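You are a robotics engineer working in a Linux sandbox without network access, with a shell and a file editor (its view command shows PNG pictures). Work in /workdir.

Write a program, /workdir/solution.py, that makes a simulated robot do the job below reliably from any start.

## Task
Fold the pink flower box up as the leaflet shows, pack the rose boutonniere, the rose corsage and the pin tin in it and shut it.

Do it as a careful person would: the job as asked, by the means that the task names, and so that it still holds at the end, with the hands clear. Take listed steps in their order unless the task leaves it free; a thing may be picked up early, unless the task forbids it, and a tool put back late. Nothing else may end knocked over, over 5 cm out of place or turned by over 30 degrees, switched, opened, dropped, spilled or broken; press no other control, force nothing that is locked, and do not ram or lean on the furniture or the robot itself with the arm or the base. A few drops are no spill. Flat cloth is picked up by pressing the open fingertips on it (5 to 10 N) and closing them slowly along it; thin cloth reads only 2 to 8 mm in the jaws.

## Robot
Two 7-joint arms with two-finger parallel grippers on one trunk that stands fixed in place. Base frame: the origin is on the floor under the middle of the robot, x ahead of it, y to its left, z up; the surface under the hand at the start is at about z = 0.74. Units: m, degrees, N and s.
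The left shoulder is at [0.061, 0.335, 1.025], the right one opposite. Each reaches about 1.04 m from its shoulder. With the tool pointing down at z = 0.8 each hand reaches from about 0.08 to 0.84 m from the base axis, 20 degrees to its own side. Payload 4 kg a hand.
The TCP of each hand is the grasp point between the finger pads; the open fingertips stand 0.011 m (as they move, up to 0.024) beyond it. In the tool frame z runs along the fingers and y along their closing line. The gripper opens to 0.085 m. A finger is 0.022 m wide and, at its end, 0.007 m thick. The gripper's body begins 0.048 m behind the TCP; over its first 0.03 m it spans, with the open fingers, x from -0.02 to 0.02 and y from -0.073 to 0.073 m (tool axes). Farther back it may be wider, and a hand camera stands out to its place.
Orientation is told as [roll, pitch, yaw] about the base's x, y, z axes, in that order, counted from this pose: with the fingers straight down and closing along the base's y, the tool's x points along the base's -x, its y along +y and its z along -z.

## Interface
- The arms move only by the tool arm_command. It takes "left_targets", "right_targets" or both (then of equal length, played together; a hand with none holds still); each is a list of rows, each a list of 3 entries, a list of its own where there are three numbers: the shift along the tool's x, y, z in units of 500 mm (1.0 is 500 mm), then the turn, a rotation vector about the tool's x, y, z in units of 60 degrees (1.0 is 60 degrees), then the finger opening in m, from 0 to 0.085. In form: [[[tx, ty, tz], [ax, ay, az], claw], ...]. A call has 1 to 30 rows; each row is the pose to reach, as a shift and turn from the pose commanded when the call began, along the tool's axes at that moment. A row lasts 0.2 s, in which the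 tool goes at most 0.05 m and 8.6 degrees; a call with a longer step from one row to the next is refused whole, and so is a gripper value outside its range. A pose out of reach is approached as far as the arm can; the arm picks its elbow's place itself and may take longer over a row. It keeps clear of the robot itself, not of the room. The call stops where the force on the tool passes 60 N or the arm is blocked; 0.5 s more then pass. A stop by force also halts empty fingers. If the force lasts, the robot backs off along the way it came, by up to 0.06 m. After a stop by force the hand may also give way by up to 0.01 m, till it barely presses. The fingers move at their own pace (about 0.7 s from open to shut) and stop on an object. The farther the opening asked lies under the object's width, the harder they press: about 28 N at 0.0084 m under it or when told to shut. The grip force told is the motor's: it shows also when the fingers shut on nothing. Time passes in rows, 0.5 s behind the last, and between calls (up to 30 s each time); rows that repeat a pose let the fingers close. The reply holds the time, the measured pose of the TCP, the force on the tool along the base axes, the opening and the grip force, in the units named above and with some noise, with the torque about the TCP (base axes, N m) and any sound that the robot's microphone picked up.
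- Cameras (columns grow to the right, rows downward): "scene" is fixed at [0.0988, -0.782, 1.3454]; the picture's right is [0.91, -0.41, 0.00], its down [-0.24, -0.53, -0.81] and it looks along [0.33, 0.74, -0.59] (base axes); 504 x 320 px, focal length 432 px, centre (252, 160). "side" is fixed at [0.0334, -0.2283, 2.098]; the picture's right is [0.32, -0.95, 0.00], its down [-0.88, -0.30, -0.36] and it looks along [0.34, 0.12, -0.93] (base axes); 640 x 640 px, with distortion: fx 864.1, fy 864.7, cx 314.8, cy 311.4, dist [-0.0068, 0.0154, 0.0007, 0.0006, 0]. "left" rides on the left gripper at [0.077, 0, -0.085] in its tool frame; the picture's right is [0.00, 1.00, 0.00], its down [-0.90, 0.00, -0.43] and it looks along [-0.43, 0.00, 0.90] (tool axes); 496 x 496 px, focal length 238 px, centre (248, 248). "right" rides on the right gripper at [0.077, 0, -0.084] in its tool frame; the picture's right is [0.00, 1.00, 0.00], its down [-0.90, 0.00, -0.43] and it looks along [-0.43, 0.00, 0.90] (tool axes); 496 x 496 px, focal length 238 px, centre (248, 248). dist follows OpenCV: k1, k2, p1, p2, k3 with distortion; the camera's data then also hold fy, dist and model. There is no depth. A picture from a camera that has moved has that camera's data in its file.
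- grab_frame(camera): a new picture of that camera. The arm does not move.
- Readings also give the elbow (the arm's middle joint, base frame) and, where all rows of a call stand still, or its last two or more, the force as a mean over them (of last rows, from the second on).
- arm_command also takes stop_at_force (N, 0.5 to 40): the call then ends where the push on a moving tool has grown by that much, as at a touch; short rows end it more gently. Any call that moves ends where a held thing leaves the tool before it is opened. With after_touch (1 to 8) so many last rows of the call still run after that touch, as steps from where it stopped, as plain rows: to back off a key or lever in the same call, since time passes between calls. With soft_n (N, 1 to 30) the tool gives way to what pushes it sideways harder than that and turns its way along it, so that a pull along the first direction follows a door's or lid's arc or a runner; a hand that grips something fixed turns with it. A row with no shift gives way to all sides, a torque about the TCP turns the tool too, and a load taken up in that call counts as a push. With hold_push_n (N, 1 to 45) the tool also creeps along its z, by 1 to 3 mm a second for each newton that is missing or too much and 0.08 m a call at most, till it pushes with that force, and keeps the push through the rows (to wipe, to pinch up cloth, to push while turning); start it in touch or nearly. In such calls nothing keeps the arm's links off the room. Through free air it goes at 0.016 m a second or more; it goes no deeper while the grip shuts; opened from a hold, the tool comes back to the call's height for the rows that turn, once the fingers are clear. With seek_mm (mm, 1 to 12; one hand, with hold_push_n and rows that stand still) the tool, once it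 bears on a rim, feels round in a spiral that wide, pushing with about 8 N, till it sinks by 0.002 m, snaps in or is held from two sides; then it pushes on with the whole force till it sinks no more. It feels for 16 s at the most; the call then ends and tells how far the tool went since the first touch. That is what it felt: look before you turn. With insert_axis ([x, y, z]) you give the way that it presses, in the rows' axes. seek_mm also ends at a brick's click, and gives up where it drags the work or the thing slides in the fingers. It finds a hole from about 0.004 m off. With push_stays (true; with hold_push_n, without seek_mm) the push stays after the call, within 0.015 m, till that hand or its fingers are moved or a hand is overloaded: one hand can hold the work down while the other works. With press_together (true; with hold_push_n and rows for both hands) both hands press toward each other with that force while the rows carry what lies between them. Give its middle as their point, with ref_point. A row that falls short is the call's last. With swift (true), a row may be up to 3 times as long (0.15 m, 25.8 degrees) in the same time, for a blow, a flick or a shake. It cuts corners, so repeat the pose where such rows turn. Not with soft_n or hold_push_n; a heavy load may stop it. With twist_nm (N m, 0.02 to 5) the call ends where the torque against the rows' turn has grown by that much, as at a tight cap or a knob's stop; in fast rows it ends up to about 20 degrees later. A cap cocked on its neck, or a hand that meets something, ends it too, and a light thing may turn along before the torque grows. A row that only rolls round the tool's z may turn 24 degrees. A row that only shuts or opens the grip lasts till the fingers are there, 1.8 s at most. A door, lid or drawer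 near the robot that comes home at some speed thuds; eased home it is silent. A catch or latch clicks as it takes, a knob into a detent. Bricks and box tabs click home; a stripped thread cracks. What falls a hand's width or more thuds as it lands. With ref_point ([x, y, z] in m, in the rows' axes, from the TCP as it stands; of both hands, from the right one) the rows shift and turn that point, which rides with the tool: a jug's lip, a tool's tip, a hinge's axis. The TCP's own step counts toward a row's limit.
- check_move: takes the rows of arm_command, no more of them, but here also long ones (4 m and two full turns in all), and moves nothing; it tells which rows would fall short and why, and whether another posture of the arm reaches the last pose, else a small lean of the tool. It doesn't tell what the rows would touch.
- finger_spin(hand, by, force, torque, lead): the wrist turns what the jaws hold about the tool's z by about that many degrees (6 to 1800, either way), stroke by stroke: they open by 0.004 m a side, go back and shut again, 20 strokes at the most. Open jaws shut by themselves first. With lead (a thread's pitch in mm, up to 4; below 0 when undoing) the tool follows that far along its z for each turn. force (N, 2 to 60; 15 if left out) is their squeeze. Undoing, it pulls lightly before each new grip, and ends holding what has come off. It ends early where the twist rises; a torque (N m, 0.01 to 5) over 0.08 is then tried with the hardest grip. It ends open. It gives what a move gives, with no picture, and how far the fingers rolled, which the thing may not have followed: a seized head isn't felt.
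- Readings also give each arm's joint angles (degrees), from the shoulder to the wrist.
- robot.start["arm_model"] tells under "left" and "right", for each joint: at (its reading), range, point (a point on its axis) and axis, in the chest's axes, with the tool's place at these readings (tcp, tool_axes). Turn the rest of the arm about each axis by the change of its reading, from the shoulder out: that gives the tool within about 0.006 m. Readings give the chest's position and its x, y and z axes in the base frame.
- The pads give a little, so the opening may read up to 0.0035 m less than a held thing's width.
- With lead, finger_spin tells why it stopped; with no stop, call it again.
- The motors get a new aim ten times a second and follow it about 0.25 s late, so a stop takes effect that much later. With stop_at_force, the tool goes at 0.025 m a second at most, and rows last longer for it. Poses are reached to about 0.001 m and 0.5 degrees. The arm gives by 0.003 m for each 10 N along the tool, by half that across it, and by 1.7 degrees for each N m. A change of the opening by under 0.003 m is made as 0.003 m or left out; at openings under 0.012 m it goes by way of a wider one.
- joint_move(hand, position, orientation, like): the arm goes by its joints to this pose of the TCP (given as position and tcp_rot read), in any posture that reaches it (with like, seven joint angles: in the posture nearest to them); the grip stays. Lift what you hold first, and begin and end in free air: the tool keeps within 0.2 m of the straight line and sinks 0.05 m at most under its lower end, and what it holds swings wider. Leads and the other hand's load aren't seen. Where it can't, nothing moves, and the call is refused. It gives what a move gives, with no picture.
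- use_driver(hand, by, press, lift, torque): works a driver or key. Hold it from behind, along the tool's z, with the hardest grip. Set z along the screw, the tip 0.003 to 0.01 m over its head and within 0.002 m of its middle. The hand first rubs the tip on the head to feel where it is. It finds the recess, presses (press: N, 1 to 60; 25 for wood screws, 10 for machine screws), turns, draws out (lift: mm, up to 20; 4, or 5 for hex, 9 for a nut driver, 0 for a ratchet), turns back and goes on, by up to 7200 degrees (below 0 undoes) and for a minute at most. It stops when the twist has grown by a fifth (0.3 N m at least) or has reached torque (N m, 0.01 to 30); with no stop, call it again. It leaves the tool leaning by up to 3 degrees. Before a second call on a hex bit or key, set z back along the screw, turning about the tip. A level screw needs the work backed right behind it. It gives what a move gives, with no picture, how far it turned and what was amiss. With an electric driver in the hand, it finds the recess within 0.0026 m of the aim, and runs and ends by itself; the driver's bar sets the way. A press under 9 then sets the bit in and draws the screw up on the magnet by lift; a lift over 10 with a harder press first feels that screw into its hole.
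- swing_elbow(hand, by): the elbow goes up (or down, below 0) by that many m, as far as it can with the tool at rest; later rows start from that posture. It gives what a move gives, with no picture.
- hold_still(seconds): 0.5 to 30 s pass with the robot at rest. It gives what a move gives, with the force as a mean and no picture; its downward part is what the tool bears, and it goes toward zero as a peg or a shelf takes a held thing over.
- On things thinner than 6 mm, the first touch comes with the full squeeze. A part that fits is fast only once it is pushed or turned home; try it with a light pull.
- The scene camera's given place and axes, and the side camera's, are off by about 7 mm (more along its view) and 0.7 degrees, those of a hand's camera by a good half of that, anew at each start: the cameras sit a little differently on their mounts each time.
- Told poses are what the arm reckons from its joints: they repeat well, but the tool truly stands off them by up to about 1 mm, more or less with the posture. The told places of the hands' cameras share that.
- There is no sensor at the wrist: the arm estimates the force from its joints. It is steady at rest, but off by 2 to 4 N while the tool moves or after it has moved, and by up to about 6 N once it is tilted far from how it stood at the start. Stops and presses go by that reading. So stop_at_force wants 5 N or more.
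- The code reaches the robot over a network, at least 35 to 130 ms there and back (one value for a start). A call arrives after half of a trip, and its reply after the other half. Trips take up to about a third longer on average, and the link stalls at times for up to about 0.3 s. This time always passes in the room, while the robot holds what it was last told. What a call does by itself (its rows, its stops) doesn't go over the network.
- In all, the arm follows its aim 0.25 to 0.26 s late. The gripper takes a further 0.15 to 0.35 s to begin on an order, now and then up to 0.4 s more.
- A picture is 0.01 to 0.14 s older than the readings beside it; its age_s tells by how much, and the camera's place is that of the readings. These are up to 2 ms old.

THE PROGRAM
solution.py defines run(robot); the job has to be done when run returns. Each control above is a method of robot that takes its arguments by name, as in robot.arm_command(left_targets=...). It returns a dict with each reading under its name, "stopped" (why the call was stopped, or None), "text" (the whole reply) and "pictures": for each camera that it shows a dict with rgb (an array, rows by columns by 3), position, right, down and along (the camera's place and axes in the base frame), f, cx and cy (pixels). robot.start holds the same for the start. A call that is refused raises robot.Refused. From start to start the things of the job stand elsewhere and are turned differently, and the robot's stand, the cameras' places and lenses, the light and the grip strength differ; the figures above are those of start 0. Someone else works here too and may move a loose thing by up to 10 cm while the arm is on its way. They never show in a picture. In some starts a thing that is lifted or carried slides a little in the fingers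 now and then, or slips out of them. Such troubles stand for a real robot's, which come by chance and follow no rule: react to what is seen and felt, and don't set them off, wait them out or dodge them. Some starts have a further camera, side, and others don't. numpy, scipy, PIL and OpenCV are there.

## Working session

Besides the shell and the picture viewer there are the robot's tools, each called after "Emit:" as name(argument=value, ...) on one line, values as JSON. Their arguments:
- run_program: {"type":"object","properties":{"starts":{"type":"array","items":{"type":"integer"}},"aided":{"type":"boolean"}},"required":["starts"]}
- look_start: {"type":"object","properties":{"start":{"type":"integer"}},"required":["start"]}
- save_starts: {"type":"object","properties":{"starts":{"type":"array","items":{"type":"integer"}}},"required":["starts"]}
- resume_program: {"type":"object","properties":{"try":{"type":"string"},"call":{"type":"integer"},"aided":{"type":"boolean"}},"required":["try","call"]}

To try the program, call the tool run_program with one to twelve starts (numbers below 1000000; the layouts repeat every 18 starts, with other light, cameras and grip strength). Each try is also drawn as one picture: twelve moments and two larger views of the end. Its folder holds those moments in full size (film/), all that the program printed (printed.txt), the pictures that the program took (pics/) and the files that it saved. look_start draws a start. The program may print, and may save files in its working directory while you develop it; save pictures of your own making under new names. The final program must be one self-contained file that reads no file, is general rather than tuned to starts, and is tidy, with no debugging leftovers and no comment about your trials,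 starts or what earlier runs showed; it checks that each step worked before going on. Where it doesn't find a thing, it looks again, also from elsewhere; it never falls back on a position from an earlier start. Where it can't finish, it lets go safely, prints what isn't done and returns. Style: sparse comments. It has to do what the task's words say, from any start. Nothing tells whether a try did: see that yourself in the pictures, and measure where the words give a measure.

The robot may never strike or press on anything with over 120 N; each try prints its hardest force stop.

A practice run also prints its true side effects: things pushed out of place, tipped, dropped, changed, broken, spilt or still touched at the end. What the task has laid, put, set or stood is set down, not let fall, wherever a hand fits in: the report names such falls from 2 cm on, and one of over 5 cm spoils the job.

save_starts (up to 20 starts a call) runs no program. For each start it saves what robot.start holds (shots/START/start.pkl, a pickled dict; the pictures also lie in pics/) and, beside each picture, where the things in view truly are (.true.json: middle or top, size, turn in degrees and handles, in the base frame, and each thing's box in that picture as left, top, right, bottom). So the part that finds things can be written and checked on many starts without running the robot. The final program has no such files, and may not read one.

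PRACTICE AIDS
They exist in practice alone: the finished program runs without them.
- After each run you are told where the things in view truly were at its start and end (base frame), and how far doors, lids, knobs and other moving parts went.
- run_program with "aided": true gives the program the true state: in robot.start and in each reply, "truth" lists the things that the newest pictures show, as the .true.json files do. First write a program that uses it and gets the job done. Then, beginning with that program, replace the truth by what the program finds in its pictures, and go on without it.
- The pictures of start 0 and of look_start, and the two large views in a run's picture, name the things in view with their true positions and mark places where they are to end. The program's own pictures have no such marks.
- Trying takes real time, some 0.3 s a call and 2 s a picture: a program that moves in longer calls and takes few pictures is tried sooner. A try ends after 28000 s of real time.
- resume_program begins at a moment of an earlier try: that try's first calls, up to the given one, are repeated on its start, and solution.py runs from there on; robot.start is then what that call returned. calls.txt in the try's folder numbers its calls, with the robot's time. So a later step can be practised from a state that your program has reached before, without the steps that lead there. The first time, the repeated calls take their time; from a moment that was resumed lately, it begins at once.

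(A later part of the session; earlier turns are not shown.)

```bash
cd /workdir; ls; cat build.sh; wc -l src/* dev/*; cat src/10_core.py
```

```text
build.sh
dev
pics
runs
shots
solution.py
src
start0
#!/bin/bash
# usage: build.sh [run_dir call]
cd /workdir
if [ -n "$1" ]; then R="('$1', $2)"; else R=None; fi
{ cat src/*.py; echo; echo "RESUME = $R"; cat dev/harness.py dev/main.py; } > solution.py
python3 -c "import ast;ast.parse(open('solution.py').read())"
  213 src/10_core.py
  197 src/40_fold.py
   68 dev/base.py
   65 dev/exp.py
   24 dev/geo.py
   89 dev/harness.py
   63 dev/kin.py
  119 dev/main.py
   69 dev/main_front.py
   12 dev/maps.py
   25 dev/rect.py
   13 dev/show.py
   12 dev/t1.py
   30 dev/t2.py
  999 total
"""Folds the pink mailer box as its leaflet shows, packs the flowers and the pin tin, and shuts it."""
import math

import cv2
import numpy as np
from scipy.optimize import least_squares
from scipy.spatial.transform import Rotation as Rot

HANDS = ("left", "right")
DOWN = np.diag([-1.0, 1.0, -1.0])
UP = np.array([0.0, 0.0, 1.0])
OPEN = 0.085


class Trouble(Exception):
    pass


def sin(deg):
    return math.sin(math.radians(deg))


def cos(deg):
    return math.cos(math.radians(deg))


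def unit(v):
    v = np.asarray(v, float)
    return v / np.linalg.norm(v)


def rot(axis, deg):
    return Rot.from_rotvec(unit(axis) * math.radians(deg)).as_matrix()


def from_rpy(rpy):
    return Rot.from_euler("xyz", rpy, degrees=True).as_matrix() @ DOWN


def to_rpy(R):
    return Rot.from_matrix(R @ DOWN).as_euler("xyz", degrees=True)


def turn_between(Ra, Rb):
    return math.degrees(Rot.from_matrix(Ra.T @ Rb).magnitude())


def aim(along, camera):
    """Tool axes with the fingers pointing along one direction and the camera standing out toward another."""
    z = unit(along)
    x = unit(camera - z * (z @ camera))
    return np.column_stack([x, np.cross(z, x), z])


def tip_length(gap):
    """How far the fingertips stand beyond the TCP."""
    return math.sqrt(0.05715 ** 2 - (gap / 2 - 0.0052) ** 2) - 0.0328


def other(hand):
    return HANDS[hand == "left"]


class Chain:
    """An arm's kinematics, from the model that the robot tells."""

    def __init__(self, start, hand):
        model = start["arm_model"][hand]
        C, c = np.array(start["chest axes"]).T, np.array(start["chest position"])
        self.at = np.array(model["at"], float)
        self.limit = np.array(model["range"], float)
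        self.point = np.array(model["point"]) @ C.T + c
        self.axis = np.array([unit(C @ a) for a in model["axis"]])
        self.tcp = C @ np.array(model["tcp"]) + c
        self.R = from_rpy(start[hand + "_tcp_rot"])
        self.side = 1 if hand == "left" else -1
        self.shoulder = self.point[1]

    def forward(self, q):
        turns = Rot.from_rotvec(self.axis * np.radians(q - self.at)[:, None]).as_matrix()
        R, t = np.eye(3), np.zeros(3)
        points, axes = np.empty((7, 3)), np.empty((7, 3))
        for i in range(7):
            points[i], axes[i] = R @ self.point[i] + t, R @ self.axis[i]
            t = t + R @ (self.point[i] - turns[i] @ self.point[i])
            R = R @ turns[i]
        return R @ self.tcp + t, R @ self.R, points, axes

    def solve(self, p, R, seed, swivel=0.0):
        q = np.array(seed, float)
        for _ in range(60):
            fp, fR, points, axes = self.forward(q)
            e = np.r_[p - fp, 0.3 * Rot.from_matrix(R @ fR.T).as_rotvec()]
            J = np.vstack([np.cross(axes, fp - points).T, 0.3 * axes.T])
            inverse = J.T @ np.linalg.inv(J @ J.T + 1e-4 * np.eye(6))
            d = inverse @ e + (np.eye(7) - inverse @ J)[:, 2] * math.radians(swivel - q[2]) * 0.5
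            if np.linalg.norm(e) < 3e-4 and np.abs(d).max() < 3e-3:
                break
            q += np.degrees(d * min(1, 0.5 / np.abs(d).max()))
        return q, float(np.linalg.norm(e))

    def extent(self, p, R):
        """The distance from the shoulder to the wrist."""
        return np.linalg.norm(p - 0.31 * R[:, 2] - self.shoulder)

    def posture(self, p, R):
        """Elbow-up joint angles for a pose, or None."""
        wrist = p - 0.31 * R[:, 2] - self.shoulder
        for swivel in (0, -25, 25):
            for roll in (90, -90):
                seed = [-self.side * math.degrees(math.atan2(wrist[1], wrist[0])), 25, swivel, 85, 0, 70, roll]
                q, e = self.solve(p, R, seed, swivel)
                q = (q + 180) % 360 - 180
                if e < 2e-3 and np.all(q > self.limit[:, 0] + 3) and np.all(q < self.limit[:, 1] - 3):
                    return q
        return None


class Arms:
    """Moves both hands through poses (position, axes, opening) given in the base frame."""

    def __init__(self, robot):
        self.robot = robot
        self.last = robot.start
        self.chain = {h: Chain(robot.start, h) for h in HANDS}
        self.cmd = {h: self.pose(h) for h in HANDS}
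        self.claw = {h: min(OPEN, self.gap(h)) for h in HANDS}

    def pose(self, hand):
        return np.array(self.last[hand + "_position"], float), from_rpy(self.last[hand + "_tcp_rot"])

    def gap(self, hand):
        return self.last[hand + "_finger_gap"]

    def force(self, hand):
        return np.array(self.last[hand + "_wrist_force"], float)

    def joints(self, hand):
        return np.array(self.last[hand + "_joint angles"], float)

    def _steps(self, hand, way, step, turn):
        (p, R), claw, poses = self.cmd[hand], self.claw[hand], []
        for q, S, c in way:
            spin = Rot.from_matrix(R.T @ S).as_rotvec()
            n = max(1, math.ceil(max(np.linalg.norm(q - p) / step, math.degrees(np.linalg.norm(spin)) / turn) - 1e-6))
            poses += [(p + (q - p) * k, R @ Rot.from_rotvec(spin * k).as_matrix(), claw + (c - claw) * k)
                      for k in np.arange(1, n + 1) / n]
            p, R, claw = q, S, c
        return poses

    def _rows(self, hand, poses):
        p, R = self.cmd[hand]
        return [[(R.T @ (q - p) / 0.5).tolist(), (Rot.from_matrix(R.T @ S).as_rotvec() / math.radians(60)).tolist(),
                 float(np.clip(c, 0, OPEN))] for q, S, c in poses]

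    def move(self, ways, step=0.03, turn=7.0, rest=0, **options):
        paths = {h: self._steps(h, way, step, turn) for h, way in ways.items()}
        n = max(map(len, paths.values())) + rest
        for path in paths.values():
            path += [path[-1]] * (n - len(path))
        heard = ""
        for part in np.array_split(np.arange(n), math.ceil(n / 30)):
            rows = {h + "_targets": self._rows(h, path[part[0]:part[-1] + 1]) for h, path in paths.items()}
            self.last = self.robot.arm_command(**rows, **options)
            heard += self.last["text"]
            for h, path in paths.items():
                q, S, self.claw[h] = path[part[-1]]
                short = self.last["stopped"] or h + " hand out of reach" in self.last["text"]
                self.cmd[h] = self.pose(h) if short else (q, S)
            if self.last["stopped"]:
                break
        return heard

    def shift(self, hand, by, step=0.03, rest=0, **options):
        p, R = self.cmd[hand]
        return self.move({hand: [(p + by, R, self.claw[hand])]}, step, rest=rest, **options)

    def grip(self, hand, gap):
        self.move({hand: [(*self.cmd[hand], gap)]}, rest=5)

    def swing(self, hand, pose):
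        """Goes to a pose in free air by the joints, into an elbow-up posture."""
        p, R, gap = pose
        like = self.chain[hand].posture(p, R)
        if like is None:
            raise Trouble("a place is out of the %s hand's reach" % hand)
        if abs(gap - self.claw[hand]) > 0.002:
            self.grip(hand, gap)
        self.last = self.robot.joint_move(hand=hand, position=p.tolist(), orientation=to_rpy(R).tolist(), like=like.tolist())
        self.cmd[hand] = self.pose(hand) if self.last["stopped"] else (p, R)


class Frame:
    """The box's axes, in mm: origin under the middle of its floor, Y toward the lid, X across, away from the robot."""

    def __init__(self, origin, heading):
        self.origin = np.array(origin, float)
        self.heading = heading
        Y = np.array([cos(heading), sin(heading), 0.0])
        self.M = np.column_stack([np.cross(Y, UP) * np.sign(Y[1]), Y, UP])

    def point(self, P):
        return self.origin + np.asarray(P, float) @ self.M.T / 1000

    def local(self, p):
        return (np.asarray(p, float) - self.origin) @ self.M * 1000

    def pose(self, tip, along, camera, gap=0.0):
        R = aim(self.M @ along, self.M @ camera)
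        return self.point(tip) - R[:, 2] * tip_length(gap), R, gap

    def moved(self, by):
        return Frame(self.point(by), self.heading)
```

```bash
cd /workdir; cat src/40_fold.py; cat dev/main.py; cat dev/harness.py
```

```text
CARD = 3.0
HALF_X, HALF_Y = 86.5, 81.6
WALL = 58.4
EAR_Y = 78.3
FINGER = 7.0
FOLDED = 0.268


class Job:
    def __init__(self, robot):
        self.arms = Arms(robot)
        self.box = None
        self.bias = {h: np.zeros(3) for h in HANDS}

    def set_box(self, box):
        self.box = box
        self.front, self.back = ("right", "left") if box.M[1, 1] > 0 else ("left", "right")

    def end(self, hand):
        """Which end of the box a hand comes from: -1 the front, 1 the lid."""
        return -1 if hand == self.front else 1

    def finger(self, hand, tip, lean=0.0, gap=0.0):
        """A pose with the jaws closing across the box, leaning toward the hand's own end."""
        e = self.end(hand)
        while True:
            pose = self.box.pose(tip, [0, -e * sin(lean), -cos(lean)], [0, e * cos(lean), -sin(lean)], gap)
            if lean <= 0 or self.arms.chain[hand].extent(*pose[:2]) > FOLDED:
                return pose
            lean -= 1

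    def tip(self, hand, commanded=False):
        p, R = self.arms.cmd[hand] if commanded else self.arms.pose(hand)
        return self.box.local(p + R[:, 2] * tip_length(self.arms.claw[hand]))

    def force(self, hand):
        return self.box.M.T @ (self.arms.force(hand) - self.bias[hand])

    def tare(self, hand):
        self.bias[hand] = self.arms.force(hand)

    def nudge(self, hand, by, step=0.004):
        self.arms.shift(hand, self.box.M @ np.asarray(by, float) / 1000, step, rest=2)

    def bear(self, hand, want, rounds=4):
        for _ in range(rounds):
            miss = self.force(hand) - want
            if np.abs(miss).max() < 2.5:
                break
            self.nudge(hand, np.clip(miss * [0.7, 0.7, 0.5], -8, 8))

    def hold(self, hand, x, y, want, lean=20.0):
        floor = CARD + 11 * sin(lean)
        self.arms.move({hand: [self.finger(hand, (x, y, 90), lean), self.finger(hand, (x, y, floor + 5), lean)]}, rest=2)
        self.tare(hand)
        self.nudge(hand, (0, 0, -9))
        self.bear(hand, want)

    def rise(self, hand, z=110):
        self.nudge(hand, (0, 0, z - self.tip(hand, True)[2]), 0.03)

    def find_table(self, hand):
        for _ in range(5):
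            if self.force(hand)[2] > 1.5 or self.tip(hand)[2] < -2.5:
                break
            self.nudge(hand, (0, 0, -1.0))

    def push_edge(self, hand, inward, newtons):
        for _ in range(8):
            miss = newtons + self.force(hand) @ inward
            if miss < 1.5:
                return
            self.nudge(hand, inward * min(0.6 * miss, 7.0))
        raise Trouble("the card's edge wasn't felt")

    def raise_panel(self, hand, s, hinge, width, y, y_over, angle):
        """Lifts a flat side or wing by friction on its edge and bends it to an angle."""
        A = self.arms
        inward = np.array([-s, 0.0, 0.0])
        x = s * (hinge + width + FINGER + 5)
        A.move({hand: [self.finger(hand, (x, y, 90)), self.finger(hand, (x, y, 4))]}, rest=2)
        self.tare(hand)
        self.nudge(hand, (0, 0, -4.5))
        self.find_table(hand)
        self.push_edge(hand, inward, 14)
        real, cmd = self.tip(hand), self.tip(hand, True)
        give = s * (real[0] - cmd[0])
        hinge = s * real[0] - FINGER - width
        say(self, 'edge hinge %.1f give %.1f' % (hinge, give), [hand])
        A.move({hand: [self.finger(hand, (s * (hinge + FINGER + (width - give) * cos(a) + 1.5 * sin(a)), cmd[1],
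                                          min(cmd[2], real[2]) + (width - 0.7 * give) * sin(a))) for a in range(5, 66, 5)]})
        self.bend_panel(hand, s, hinge + 2, width, y_over, angle)

    def bend_panel(self, hand, s, hinge, width, y, angle):
        A = self.arms
        r = 0.7 * width

        def at(a, out=0):
            return self.finger(hand, (s * (hinge + r * cos(a) + 1.5 * sin(a) + FINGER + out), y, 1.5 + r * sin(a) - 1.5 * cos(a)), 20)

        A.move({hand: [at(a) for a in np.linspace(90, angle, 6)]}, step=0.008, turn=4)
        A.robot.hold_still(seconds=7)
        say(self, 'bent', [hand])
        truth(self, [other(hand)])
        A.move({hand: [at(115), at(90), at(80, 22)]}, step=0.01)

    def fold_ear(self, hand, s, angle):
        A, e = self.arms, self.end(hand)
        z, lean = 27, 20

        def at(a, r, corner, out=0.0):
            x = HALF_X + 3 - r * sin(a) + (1.5 + out) * cos(a) + FINGER * corner
            y = EAR_Y + r * cos(a) + (1.5 + out) * sin(a) + 11 * cos(lean)
            return np.array([s * x, e * y, z])

        start = at(-12, 42, 1, 16)
        way = [at(a, 40, 1) for a in range(0, 91, 10)] + [at(a, r, -1) for a, r in zip(np.linspace(100, angle, 6), np.linspace(30, 47, 6))]
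        A.move({hand: [self.finger(hand, start + (0, 0, 70), lean), self.finger(hand, start, lean)]})
        A.move({hand: [self.finger(hand, p, lean) for p in way]}, step=0.008)
        A.robot.hold_still(seconds=6)
        say(self, 'ear', [hand])
        truth(self, [other(hand)])
        A.move({hand: [self.finger(hand, p, lean) for p in (at(125, 49, -1), at(105, 50, -1), at(85, 50, -1, 12), at(85, 50, -1, 12) + (0, 0, 70))]}, step=0.012)

    def lengthwise(self, y, z, lean=0.0, gap=0.0):
        """The front hand with its jaws closing along the box, placed by the leading finger's outer corner."""
        u = np.array([0, cos(lean), sin(lean)])
        return self.box.pose(np.array([0, y, z]) - u * (gap / 2 + FINGER), [0, sin(lean), -cos(lean)], [1, 0, 0], gap / 1000)

    def astride(self, y, z, lean, gap):
        """The same, placed by the trailing finger's inner corner."""
        return self.lengthwise(y + (gap + FINGER) * cos(lean), z + (gap + FINGER) * sin(lean), lean, gap)

    def raise_front(self):
        A, F, at = self.arms, self.front, self.lengthwise
        inward = np.array([0, 1.0, 0])
        A.move({F: [at(-207, 60), at(-207, 4)]}, rest=2)
        self.tare(F)
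        self.nudge(F, (0, 0, -4.5))
        self.find_table(F)
        self.push_edge(F, inward, 10)
        real, cmd = self.tip(F), self.tip(F, True)
        reach = -HALF_Y - cmd[1] - FINGER
        A.move({F: [at(-HALF_Y - (reach - a / 4) * cos(a), min(cmd[2], real[2]) + reach * sin(a)) for a in (3, 6, 10, 15, 20, 24, 28)]}, rest=10)
        truth(self)
        A.move({F: [at(-198, 36), at(-214, 25), at(-211, 2)]}, step=0.01, rest=2)
        truth(self)
        self.tare(F)
        self.push_edge(F, inward, 6)
        say(self, 'edge', [F])
        for p in [(-192, 20), (-175, 44), (-153, 65, 10), (-126, 80, 25), (-97, 86, 35), (-68, 82, 25), (-49, 63, 10)]:
            A.move({F: [at(*p)]}, step=0.008, turn=4)
            say(self, str(p), [F]); truth(self)
        A.robot.hold_still(seconds=5)
        A.move({F: [at(*p) for p in [(-68, 85, 25), (-105, 100, 35), (-160, 100, 45)]]}, step=0.015)
        truth(self)

    def fold_panel(self, hand, out, hinge, width, lift_at, bend_at, angle):
        """Lifts a flat panel by friction on its edge and creases it; out points from its crease to its edge."""
        A, e = self.arms, self.end(hand)
        out = np.array(out, float)
        along = np.abs(np.cross(out, UP))

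        def at(d, z, place, lean=0.0):
            tip = out * (d + FINGER) + along * place + UP * z
            if out[0]:
                return self.finger(hand, tip, lean)
            return self.box.pose(tip, [0, -e * sin(lean), -cos(lean)], [1, 0, 0])

        A.move({hand: [at(hinge + width + 5, 90, lift_at), at(hinge + width + 5, 4, lift_at)]}, rest=2)
        self.tare(hand)
        self.nudge(hand, (0, 0, -4.5))
        self.find_table(hand)
        self.push_edge(hand, -out, 14)
        real, cmd = self.tip(hand), self.tip(hand, True)
        give = (real - cmd) @ out
        hinge = real @ out - FINGER - width
        say(self, 'edge hinge %.1f give %.1f' % (hinge, give), [hand])
        A.move({hand: [at(hinge + (width - give) * cos(a) + 1.5 * sin(a), min(cmd[2], real[2]) + (width - 0.7 * give) * sin(a), lift_at)
                       for a in range(5, 56, 5)]})
        A.move({hand: [at(hinge + width - 5, 42, lift_at), at(hinge + width + 14, 30, bend_at, 20), at(hinge + width + 10, 6, bend_at, 20)]}, step=0.015)
        truth(self)
        A.move({hand: [at(hinge + 5 + width * cos(a), max(6, width * sin(a) - 17), bend_at, 20) for a in range(25, 86, 5)]})
        say(self, 'up', [hand]); truth(self)
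        r = 0.7 * width

        def bent(a, clear=0.0):
            return at(hinge + 2 + r * cos(a) + 1.5 * sin(a) + clear, 1.5 + r * sin(a) - 1.5 * cos(a), bend_at, 20)

        A.move({hand: [bent(a) for a in np.linspace(95, angle, 6)]}, step=0.008, turn=4)
        A.robot.hold_still(seconds=7)
        say(self, 'bent', [hand])
        truth(self)
        A.move({hand: [bent((angle + 90) / 2), bent(90), bent(80, 22)]}, step=0.01)
        truth(self)


def main(robot):
    J = Job(robot); A = J.arms
    J.set_box(true_frame(truth(J, ('side', 'scene'))))
    F, B = J.front, J.back
    A.swing(B, J.finger(B, (0, 120, 200), 20))
    A.swing(F, J.finger(F, (-150, -60, 200), 0))
    J.hold(B, 0, 5, np.array([6, 0, 30]))
    J.raise_panel(F, -1, HALF_X, WALL, 0, -45, 154)
    J.rise(F)
    A.move({F: [J.finger(F, (-100, -110, 110), 20), J.finger(F, (157, -110, 110), 10)]})
    J.bear(B, np.array([-6, 0, 30]))
    J.raise_panel(F, 1, HALF_X, WALL, 0, -45, 154)
    J.rise(F)
    J.bear(B, np.array([0, 0, 20]))
    truth(J, [B])
    for s in (1, -1):
        J.fold_ear(F, s, 145)
        truth(J, [B])
    J.rise(B); A.move({B: [J.finger(B, (0, 140, 110), 20)]})
    J.hold(F, 0, -5, np.array([0, 0, 15]))
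    for s in (1, -1):
        J.fold_ear(B, s, 145)
        truth(J, [F])
    J.rise(F); A.move({F: [J.finger(F, (0, -200, 150), 20)]})
    J.hold(B, 0, 35, np.array([0, 4, 25]))
    truth(J, [B, F, 'side'])

    J.raise_front()
    for p in [(-165, 60, 60, 85), (-128, 38, 60, 85), (-105, 44, 60, 85), (-84, 47, 60, 85), (-84, 47, 60, 44), (-84, 47, 45, 44), (-84, 47, 45, 38), (-84, 46, 25, 38),
              (-84, 46, 25, 33), (-84, 42, 8, 33), (-84, 42, 8, 27), (-84, 32, 0, 27), (-84, 20, 0, 28), (-84, 22, 0, 28), (-84, 21, 0, 20), (-84, 24, 0, 14), (-84, 26, 0, 10), (-84, 26, 0, 2), (-84, 26, 0, 30)]:
        A.move({F: [J.astride(*p)]}, step=0.008, turn=4, rest=3)
        say(J, str(p), [F]); truth(J)
    truth(J, [F, B])
    J.rise(F, 90); A.grip(F, 0)
    A.move({F: [J.finger(F, (0, -78, 90), 0), J.finger(F, (0, -78, 66), 0)]}, rest=2)
    J.tare(F); J.nudge(F, (0, 0, -6)); J.bear(F, np.array([0, 0, 12]))
    say(J, 'top'); truth(J)
    J.rise(F, 90); truth(J)
    J.rise(B, 110)
    J.hold(B, 0, 255, np.array([0, 4, 28]))
    J.set_box(J.box.moved((-0.5, -3, 0)))

    def corner(y, z, lean):
        return J.finger(F, np.array([0, y, z]) - 11 * np.array([0, cos(lean), sin(lean)]), lean)
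    A.move({F: [corner(-95, 90, 35), corner(-90, 50, 35)]}, rest=2)
    J.tare(F)
    J.push_edge(F, np.array([0, 1.0, 0]), 4)
    say(J, 'front'); truth(J)
    y0 = J.tip(F, True)[1] + 11 * cos(35)
    v = np.array([y0 - HALF_Y, 50 - 1.5])
    def arc(a, out=0):
        return corner(HALF_Y + (v[0] - out) * cos(a) + v[1] * sin(a), 1.5 - (v[0] - out) * sin(a) + v[1] * cos(a), max(0, 35 - a / 2))
    for a in range(0, 90, 15):
        A.move({F: [arc(b) for b in range(a + 5, a + 16, 5)]})
        say(J, 'tip %d' % (a + 15)); truth(J)
    A.robot.hold_still(seconds=5)
    A.move({F: [arc(b) for b in range(85, 44, -5)] + [arc(42, 25)]})
    truth(J, ['side', 'scene'])
    A.move({F: [J.finger(F, (-60, -10, 230), 10), J.finger(F, (-150, 150, 200), 0)]})
    for s in (-1, 1):
        J.bear(B, np.array([-6 * s, 0, 30]))
        J.fold_panel(F, (s, 0, 0), 82.1, 51, 250, 210, 147)
        J.rise(F, 130)
        if s < 0:
            A.move({F: [J.finger(F, (-100, 140, 190), 20), J.finger(F, (145, 140, 190), 10)]})
    J.rise(B, 110)
    A.move({B: [J.box.pose((0, 354, 120), [0, 0, -1], [1, 0, 0])]})
    A.move({F: [J.finger(F, (100, 150, 170), 20), J.finger(F, (0, 200, 130), 20)]})
    J.hold(F, 0, 215, np.array([0, -6, 30]))
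    J.fold_panel(B, (0, 1, 0), 292.7, 49, 0, 0, 116)
    truth(J, ['side', 'scene'])

    def flap(turn, gap, r=24):
        y, z = 292.7 - HALF_Y + r * cos(64), r * sin(64)
        a = 64 + turn
        return J.box.pose((0, HALF_Y + y * cos(turn) - z * sin(turn), 1.5 + y * sin(turn) + z * cos(turn)), [0, -cos(a), -sin(a)], [1, 0, 0], gap)
    A.move({B: [flap(0, 0, 90)]})
    A.grip(B, 0.03)
    A.move({B: [flap(0, 0.03)]}, step=0.015)
    A.grip(B, 0)
    say(J, 'flap'); truth(J)
    J.rise(F, 150)
    A.move({F: [J.finger(F, (0, 100, 230), 20), J.finger(F, (0, -150, 230), 20)]})
    for t in range(0, 50, 10):
        A.move({B: [flap(b, 0) for b in (t + 3, t + 6, t + 10)]})
        say(J, 'lower %d' % (t + 10), [B]); truth(J)
    A.grip(B, 0.03)
    A.move({B: [flap(50, 0.03, 110)]})
    T = truth(J, ['side', 'scene'])
    c = T['pink flower box']['centre']
    J.set_box(Frame([c[0], c[1], 0.74], 88.7))

    def lead(hand, y, z, lean):
        e = J.end(hand)
        return J.finger(hand, np.array([0, y, z]) - 11 * np.array([0, -e * cos(lean), sin(lean)]), lean)

    def on_lid(wall, alpha, r, lean, clear=0.0):
        y, z = HALF_Y + 58.2 * cos(wall), 1.5 + 58.2 * sin(wall)
        return lead(B, y + r * cos(alpha) + (1.5 + clear) * sin(alpha), z + r * sin(alpha) - (1.5 + clear) * cos(alpha), lean)
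    A.move({B: [lead(B, 270, 260, 0), lead(B, 300, 200, 30), lead(B, 290, 125, 58), on_lid(39, 39, 120, 58, 14)]})
    A.move({F: [lead(F, -66, 130, 55), lead(F, -66, 85, 55)]}, rest=2)
    J.tare(F); J.nudge(F, (0, 0, -9)); J.bear(F, np.array([0, 0, 15]))
    say(J, 'top'); truth(J)
    for p in [(55, 58, 110, 55), (68, 76, 60, 50), (80, 92, 34, 50), (88, 112, 32, 45), (89, 130, 32, 35), (89, 140, 32, 25), (89, 147, 32, 18)]:
        A.move({B: [on_lid(*p)]}, step=0.008, turn=4, rest=1)
        say(J, str(p)); truth(J)
    A.move({F: [lead(F, -80, 88, 55), lead(F, -130, 88, 55), lead(F, -125, 46, 10)]}, step=0.015)
    say(J, 'off'); truth(J)
    A.move({B: [on_lid(89, 161, 32, 8)]}, step=0.008, turn=4, rest=1)
    say(J, 'down'); truth(J)
    for p in [(-100, 50, 10), (-88, 66, 10), (-72, 67, 10)]:
        A.move({F: [lead(F, *p)]}, step=0.006, rest=1)
        say(J, str(p)); truth(J)
    truth(J, [F, B, 'scene'])


run = taped(main, RESUME)


import pickle, os


class Tape:
    def __init__(self, robot, resume):
        self.robot, self.log, self.old, self.n = robot, [], [], 0
        self.Refused = robot.Refused
        self.start = robot.start
        if resume:
            d = pickle.load(open('/workdir/runs/%s/tape.pkl' % resume[0], 'rb'))
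            self.start, self.old = d['start'], d['log'][:resume[1]]

    def __getattr__(self, name):
        def call(**kw):
            if self.n < len(self.old):
                nm, okw, r = self.old[self.n]
                if nm != name or str(okw)[:4000] != str(kw)[:4000]:
                    if not getattr(Tape, 'warned', 0):
                        _print('TAPE MISMATCH at', self.n + 1, nm, name, 'of', len(self.old)); Tape.warned = 1
            else:
                try:
                    r = getattr(self.robot, name)(**kw)
                except self.Refused as e:
                    r = ('refused', str(e))
            self.n += 1
            self.log.append((name, kw, r))
            if isinstance(r, tuple):
                print('REFUSED', name, r[1][:300])
                raise self.Refused(r[1])
            extra = [l[:170] for l in r['text'].split('\n') if not l.startswith(('stops so far', 't:', 'left_', 'right_', 'chest')) and 'joints allow' not in l and l.strip() not in ('', 'taken')]
            if extra and name != 'check_move':
                print('  #%d' % self.n, *extra)
            if 'passed its limit' in r['text'] and self.n > len(self.old):
                raise SystemError('force stop')
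            return r
        return call

    def save(self):
        pickle.dump({'start': self.start, 'log': self.log}, open('tape.pkl', 'wb'))


_print = print
TAPE = None
QUIET = ('inner wall', 'wall top', 'front wall', 'left front ear', 'right front ear')


def print(*a):
    if TAPE is None or TAPE.n >= len(TAPE.old):
        _print(*a)


def truth(job, cams=('side',), show=True):
    T = {}
    for c in cams:
        r = job.arms.robot.grab_frame(camera=c)
        T.update({t['name'].replace('pink flower box ', ''): t for t in r.get('truth', [])})
    if show and T:
        b = T.get('pink flower box')
        print('   #%d T' % TAPE.n, ' '.join('%s=%.0f' % (''.join(w[0] for w in n.split()) if n not in ('lid',) else n, t['now']) for n, t in sorted(T.items()) if 'now' in t and abs(t['now']) > 1.5 and (not QUIET or n not in QUIET)),
              'box %s %s %s' % (np.round(job.box.local(b['centre'])).astype(int), b['yaw'], b['tilt']) if b and getattr(job, 'box', None) else '')
    return T


def true_frame(T):
    b = T['pink flower box']
    c = np.array(b['centre']); h = b['yaw'] + 90
    if 'lid' in T and abs(T['lid']['centre'][2] - 0.741) < 0.002:
        d = np.array(T['lid']['centre']) - c
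        h = math.degrees(math.atan2(d[1], d[0]))
    return Frame([c[0], c[1], 0.74], h)


def say(job, tag, hands=HANDS):
    A = job.arms
    print('#%d' % TAPE.n, tag, *['%s %s F%s g%.1f' % (h[0], np.round(job.tip(h), 1), np.round(job.box.M.T @ A.force(h), 1), A.gap(h) * 1000) for h in hands])


def taped(main, resume):
    def run(robot):
        global TAPE
        np.set_printoptions(suppress=True, linewidth=200)
        TAPE = Tape(robot, resume)
        try:
            main(TAPE)
        finally:
            TAPE.save()
    return run
```

```bash
cd /workdir; ls runs | tail -5; ls runs/025_start4 runs/025_start4/pics runs/025_start4/film | head -80; tail -40 runs/025_start4/printed.txt; ls pics start0 start0/pics
```

```text
021_start4
022_start4
023_start4
024_start4
025_start4
runs/025_start4:
calls.txt
film
film.png
pics
printed.txt
solution.py
tape.pkl

runs/025_start4/film:
00_311s.png
01_328s.png
02_346s.png
03_367s.png
04_387s.png
05_408s.png
06_430s.png
07_455s.png
08_459s.png
09_484s.png
10_497s.png
11_497s.png

runs/025_start4/pics:
318_scene.json
318_scene.png
324_side.json
324_side.png
326_side.json
326_side.png
328_side.json
328_side.png
330_side.json
330_side.png
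332_side.json
332_side.png
334_side.json
334_side.png
337_side.json
337_side.png
339_side.json
339_side.png
341_side.json
341_side.png
343_side.json
343_side.png
345_side.json
345_side.png
347_side.json
347_side.png
349_side.json
349_side.png
350_right.json
350_right.png
351_left.json
351_left.png
352_scene.json
352_scene.png
   #268 T bw=39 lbe=85 llw=87 ls=89 lf=64 rbe=85 rlw=86 box [3 0 1] -1.0 0
#273 top l [ -0.7 236.1  92. ] F[-0.5  2.2 -2.1] g0.0 r [ -0.4 -70.4  69.7] F[ 4.  -5.4 14.5] g0.0
   #274 T bw=38 lbe=85 llw=87 ls=89 lf=64 rlw=86 rs=89 box [0 0 1] -1.0 0
#275 (55, 58, 110, 55) l [  0.1 181.3 132.7] F[-1.2  2.3 -0.8] g0.0 r [ -0.4 -70.4  69.7] F[ 4.2 -5.9 14.6] g0.0
   #276 T bw=56 lbe=87 llw=87 ls=89 lf=64 rlw=86 rs=89 box [0 0 1] -1.0 0
#277 (68, 76, 60, 50) l [ -1.  127.  104.2] F[-0.9  3.4  1.1] g0.0 r [ -0.4 -70.4  69.7] F[ 3.6 -5.5 14.3] g0.0
   #278 T bw=71 lbe=88 llw=87 ls=89 lid=2 lf=64 rbe=88 rlw=86 box [0 0 1] -1.0 0
#279 (80, 92, 34, 50) l [-0.5 99.8 84.3] F[-0.9  3.4  1.1] g0.0 r [ -0.3 -70.4  69.7] F[ 3.9 -5.6 14.3] g0.0
   #280 T bw=83 lbe=89 llw=87 ls=89 lid=3 lf=64 rbe=89 rlw=86 box [0 0 2] -1.0 0
#281 (88, 112, 32, 45) l [ 0.1 82.7 83.1] F[-0.8  6.6  2. ] g0.0 r [ -0.1 -71.1  70. ] F[ 5.1 -5.7 15. ] g0.0
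   #282 T bw=90 lbe=90 llw=87 ls=89 lid=12 rbe=90 rlw=86 rs=89 box [0 0 2] -1.0 0
#283 (89, 130, 32, 35) l [ 0.2 74.1 79.8] F[0.4 5.4 2.4] g0.0 r [ -0.1 -71.2  70. ] F[ 4.8 -5.4 14.8] g0.0
   #284 T bw=90 lbe=90 llw=87 ls=89 lid=32 lf=64 rlw=86 rs=89 box [0 0 2] -1.0 0
#285 (89, 140, 32, 25) l [ 0.2 70.7 77.6] F[0.9 6.5 2.8] g0.0 r [ -0.1 -71.1  70. ] F[ 4.9 -5.6 14.6] g0.0
   #286 T bw=90 lbe=90 llw=87 ls=89 lid=44 lf=64 rlw=86 rs=89 box [0 0 2] -1.0 0
#287 (89, 147, 32, 18) l [ 0.1 68.9 76.4] F[0.6 5.1 3.3] g0.0 r [ -0.1 -71.   70. ] F[ 5.1 -5.4 14.9] g0.0
   #288 T bw=90 lbe=90 llw=87 ls=89 lid=50 lf=64 rlw=87 rs=89 box [0 0 1] -1.0 0
#289 off l [ 0.8 67.  76.7] F[1.5 1.9 4. ] g0.0 r [   1.  -135.9   44.1] F[-1.3 -1.6 -0.3] g0.0
   #290 T bw=90 lbe=90 llw=87 ls=89 lid=45 lf=64 rlw=86 rs=89 box [ 0 -5  1] -2.0 0
#291 down l [ 0.  63.3 69.9] F[0.1 1.8 1.8] g0.0 r [   0.5 -135.9   43.6] F[-1.  -2.9 -0.6] g0.0
   #292 T bw=75 lbe=88 llw=87 ls=89 lid=28 rbe=88 rlw=86 rs=89 box [  0 -42   1] -1.0 0
#293 (-100, 50, 10) l [ 0.3 66.2 69.7] F[-0.   5.5  1.6] g0.0 r [   0.5 -112.    46.8] F[ 0.9 -7.1 -2.2] g0.0
   #294 T bw=90 lbe=90 llw=87 ls=89 lid=34 lf=64 rlw=86 rs=89 box [  0 -20   3] -1.0 1
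#295 (-88, 66, 10) l [ 0.8 72.  69.9] F[ 0.9 13.   4.5] g0.0 r [   0.3 -105.3   63. ] F[  0.4 -16.1  -0.6] g0.0
   #296 T bw=91 lbe=92 llw=87 ls=89 lid=42 lf=58 rlw=86 rs=89 box [  0 -18  11] -2.0 7
#297 (-72, 67, 10) l [ 2.7 79.  70.4] F[ 1.3 25.2  8. ] g0.0 r [  1.  -96.9  63.5] F[  2.8 -31.1   2.6] g0.0
   #298 T bw=91 lbe=112 llw=87 ls=89 lid=41 lf=60 rlw=86 rs=89 box [  1 -10  11] -2.0 7
   #301 T bw=91 lbe=112 llw=87 ls=89 lid=41 lf=60 rlw=86 rs=89 box [  1 -10  11] -2.0 7
pics:

start0:
pics

start0/pics:
000_left.json
000_left.png
000_right.json
000_right.png
000_scene.json
000_scene.png
000_side.json
000_side.png
```

View /workdir/runs/025_start4/film.png

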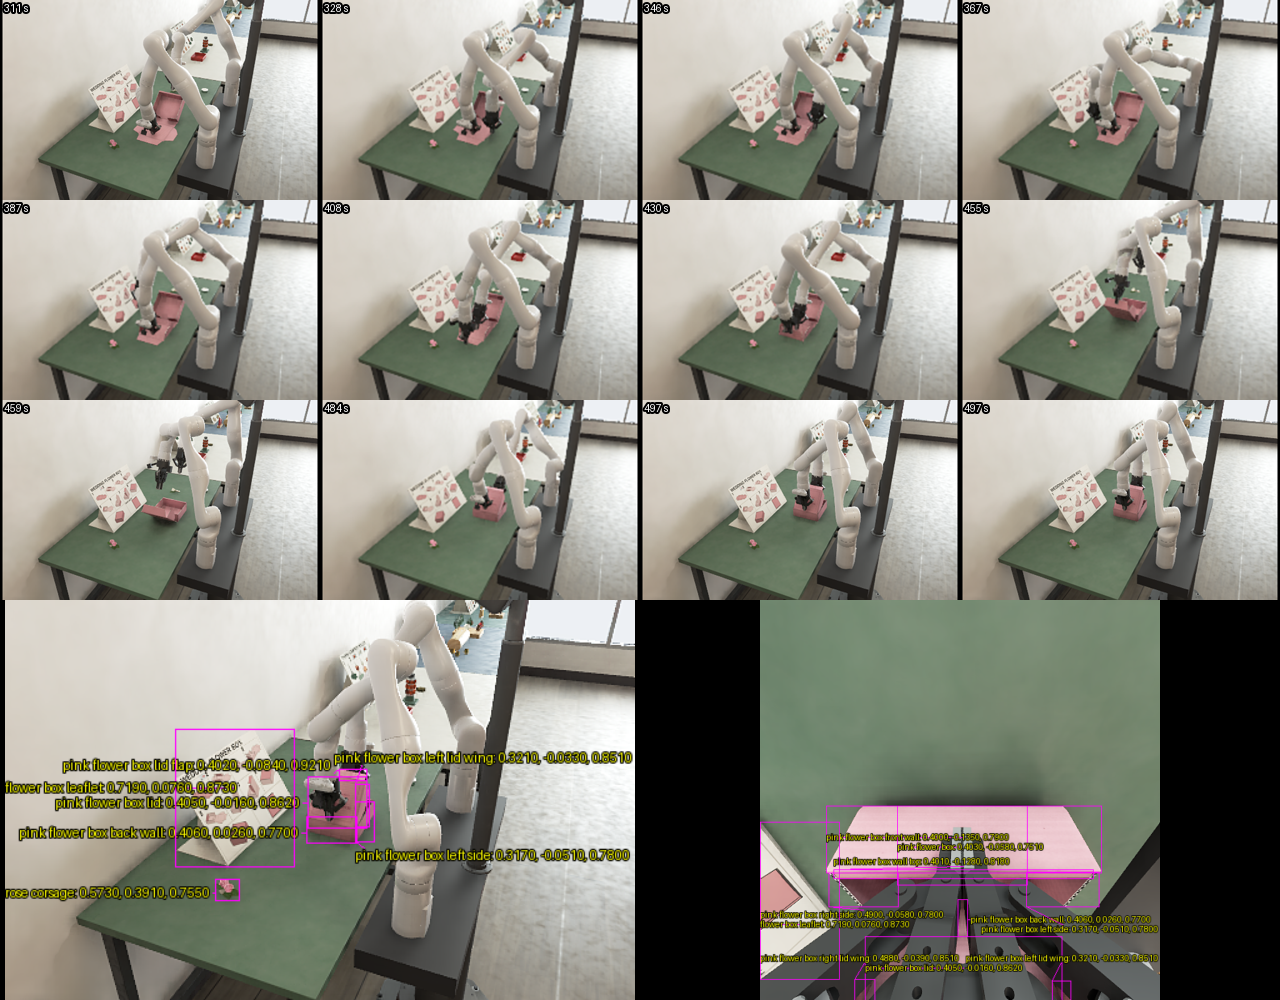

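```bash
cd /workdir; cat dev/show.py; cat shots/4/pics/*scene.true.json | head -120
```

```text
import sys
from PIL import Image
run=sys.argv[1]; ims=[]
for n in sys.argv[2:]:
    crop=None
    if ':' in n:
        n,c=n.split(':'); crop=list(map(int,c.split(',')))
    im=Image.open('runs/%s/%s.png'%(run,n if '/' in n else 'pics/'+n)).convert('RGB')
    if crop: im=im.crop(crop)
    ims.append(im.resize((int(im.width*500/im.height),500),Image.LANCZOS))
W=Image.new('RGB',(sum(i.width for i in ims),500)); x=0
for im in ims: W.paste(im,(x,0)); x+=im.width
W.save('/tmp/a.png')
{"time_s": 0.0, "things": [{"name": "pink flower box", "centre": [0.4, -0.045, 0.741], "size": [0.173, 0.163, 0.003], "yaw": -1.0, "tilt": 0, "foot_top_z": [0.74, 0.743], "box": [242, 168, 295, 196]}, {"name": "rose boutonniere", "centre": [0.478, -0.348, 0.753], "size": [0.077, 0.053, 0.031], "yaw": 6.0, "tilt": 3, "foot_top_z": [0.736, 0.771], "box": [267, 141, 284, 148]}, {"name": "pink flower box inside", "top": [0.4, -0.044, 0.743], "size": [0.146, 0.126], "yaw": -1.0}, {"name": "rose corsage", "centre": [0.573, 0.391, 0.755], "size": [0.09, 0.046, 0.029], "yaw": 154.0, "tilt": 0, "foot_top_z": [0.74, 0.769], "box": [168, 223, 187, 240]}, {"name": "pin tin", "centre": [0.27, -0.434, 0.75], "size": [0.05, 0.05, 0.02], "yaw": -97.0, "tilt": 0, "foot_top_z": [0.74, 0.76]}, {"name": "pink flower box back wall", "centre": [0.403, 0.065, 0.741], "moves": "turns", "axis": [1.0, -0.03, 0.0], "pivot": [0.402, 0.036, 0.741], "now": -0.0, "shut_open": [90.0, 0.0], "box": [235, 186, 280, 204]}, {"name": "pink flower box right back ear", "centre": [0.518, 0.059, 0.741], "handles": [[0.515, 0.082, 0.741]], "moves": "turns", "axis": [1.0, -0.03, 0.0], "pivot": [0.518, 0.03, 0.741], "now": 0.0, "shut_open": [90.0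, 0.0], "box": [225, 183, 241, 193]}, {"name": "pink flower box lid", "centre": [0.406, 0.171, 0.741], "moves": "turns", "axis": [1.0, -0.03, 0.0], "pivot": [0.404, 0.094, 0.741], "now": 0.0, "shut_open": [90.0, 0.0], "box": [217, 194, 274, 227]}, {"name": "pink flower box right lid wing", "centre": [0.51, 0.172, 0.741], "handles": [[0.53, 0.185, 0.741]], "moves": "turns", "axis": [-0.03, -1.0, 0.0], "pivot": [0.488, 0.169, 0.741], "now": 0.0, "shut_open": [90.0, 0.0], "box": [209, 194, 234, 214]}, {"name": "pink flower box right side", "centre": [0.516, -0.048, 0.741], "moves": "turns", "axis": [-0.03, -1.0, 0.0], "pivot": [0.487, -0.048, 0.741], "now": -0.0, "shut_open": [90.0, 0.0], "box": [229, 165, 257, 186]}, {"name": "pink flower box inner wall", "centre": [0.396, -0.22, 0.741], "handles": [[0.395, -0.241, 0.741]], "moves": "turns", "axis": [-1.0, 0.03, 0.0], "pivot": [0.396, -0.192, 0.741], "now": -0.0, "shut_open": [90.0, 0.0], "box": [265, 156, 302, 169]}, {"name": "flower box leaflet", "centre": [0.719, 0.076, 0.873], "size": [0.42, 0.193, 0.265], "yaw": -93.0, "tilt": 0, "foot_top_z": [0.74, 1.005], "box": [136, 103, 231, 213]}, {"name": "pink flower box left back ear", "centre": [0.288, 0.065, 0.741], "handles": [[0.299, 0.087, 0.741]], "moves": "turns", "axis": [1.0, -0.03, 0.0], "pivot": [0.286, 0.036, 0.741], "now": 0.0, "shut_open": [90.0, 0.0], "box": [276, 196, 294, 207]}, {"name": "pink flower box wall top", "centre": [0.397, -0.188, 0.741], "moves": "turns", "axis": [-1.0, 0.03, 0.0], "pivot": [0.397, -0.185, 0.741], "now": -0.0, "shut_open": [90.0, 0.0]}, {"name": "pink flower box left lid wing", "centre": [0.301, 0.177, 0.741], "handles": [[0.282, 0.192, 0.741]], "moves": "turns", "axis": [0.03, 1.0, 0.0], "pivot": [0.324, 0.173, 0.741], "now": 0.0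, "shut_open": [90.0, 0.0], "box": [259, 205, 280, 226]}, {"name": "pink flower box left side", "centre": [0.285, -0.042, 0.741], "moves": "turns", "axis": [0.03, 1.0, 0.0], "pivot": [0.314, -0.043, 0.741], "now": -0.0, "shut_open": [90.0, 0.0], "box": [281, 177, 307, 199]}]}
```

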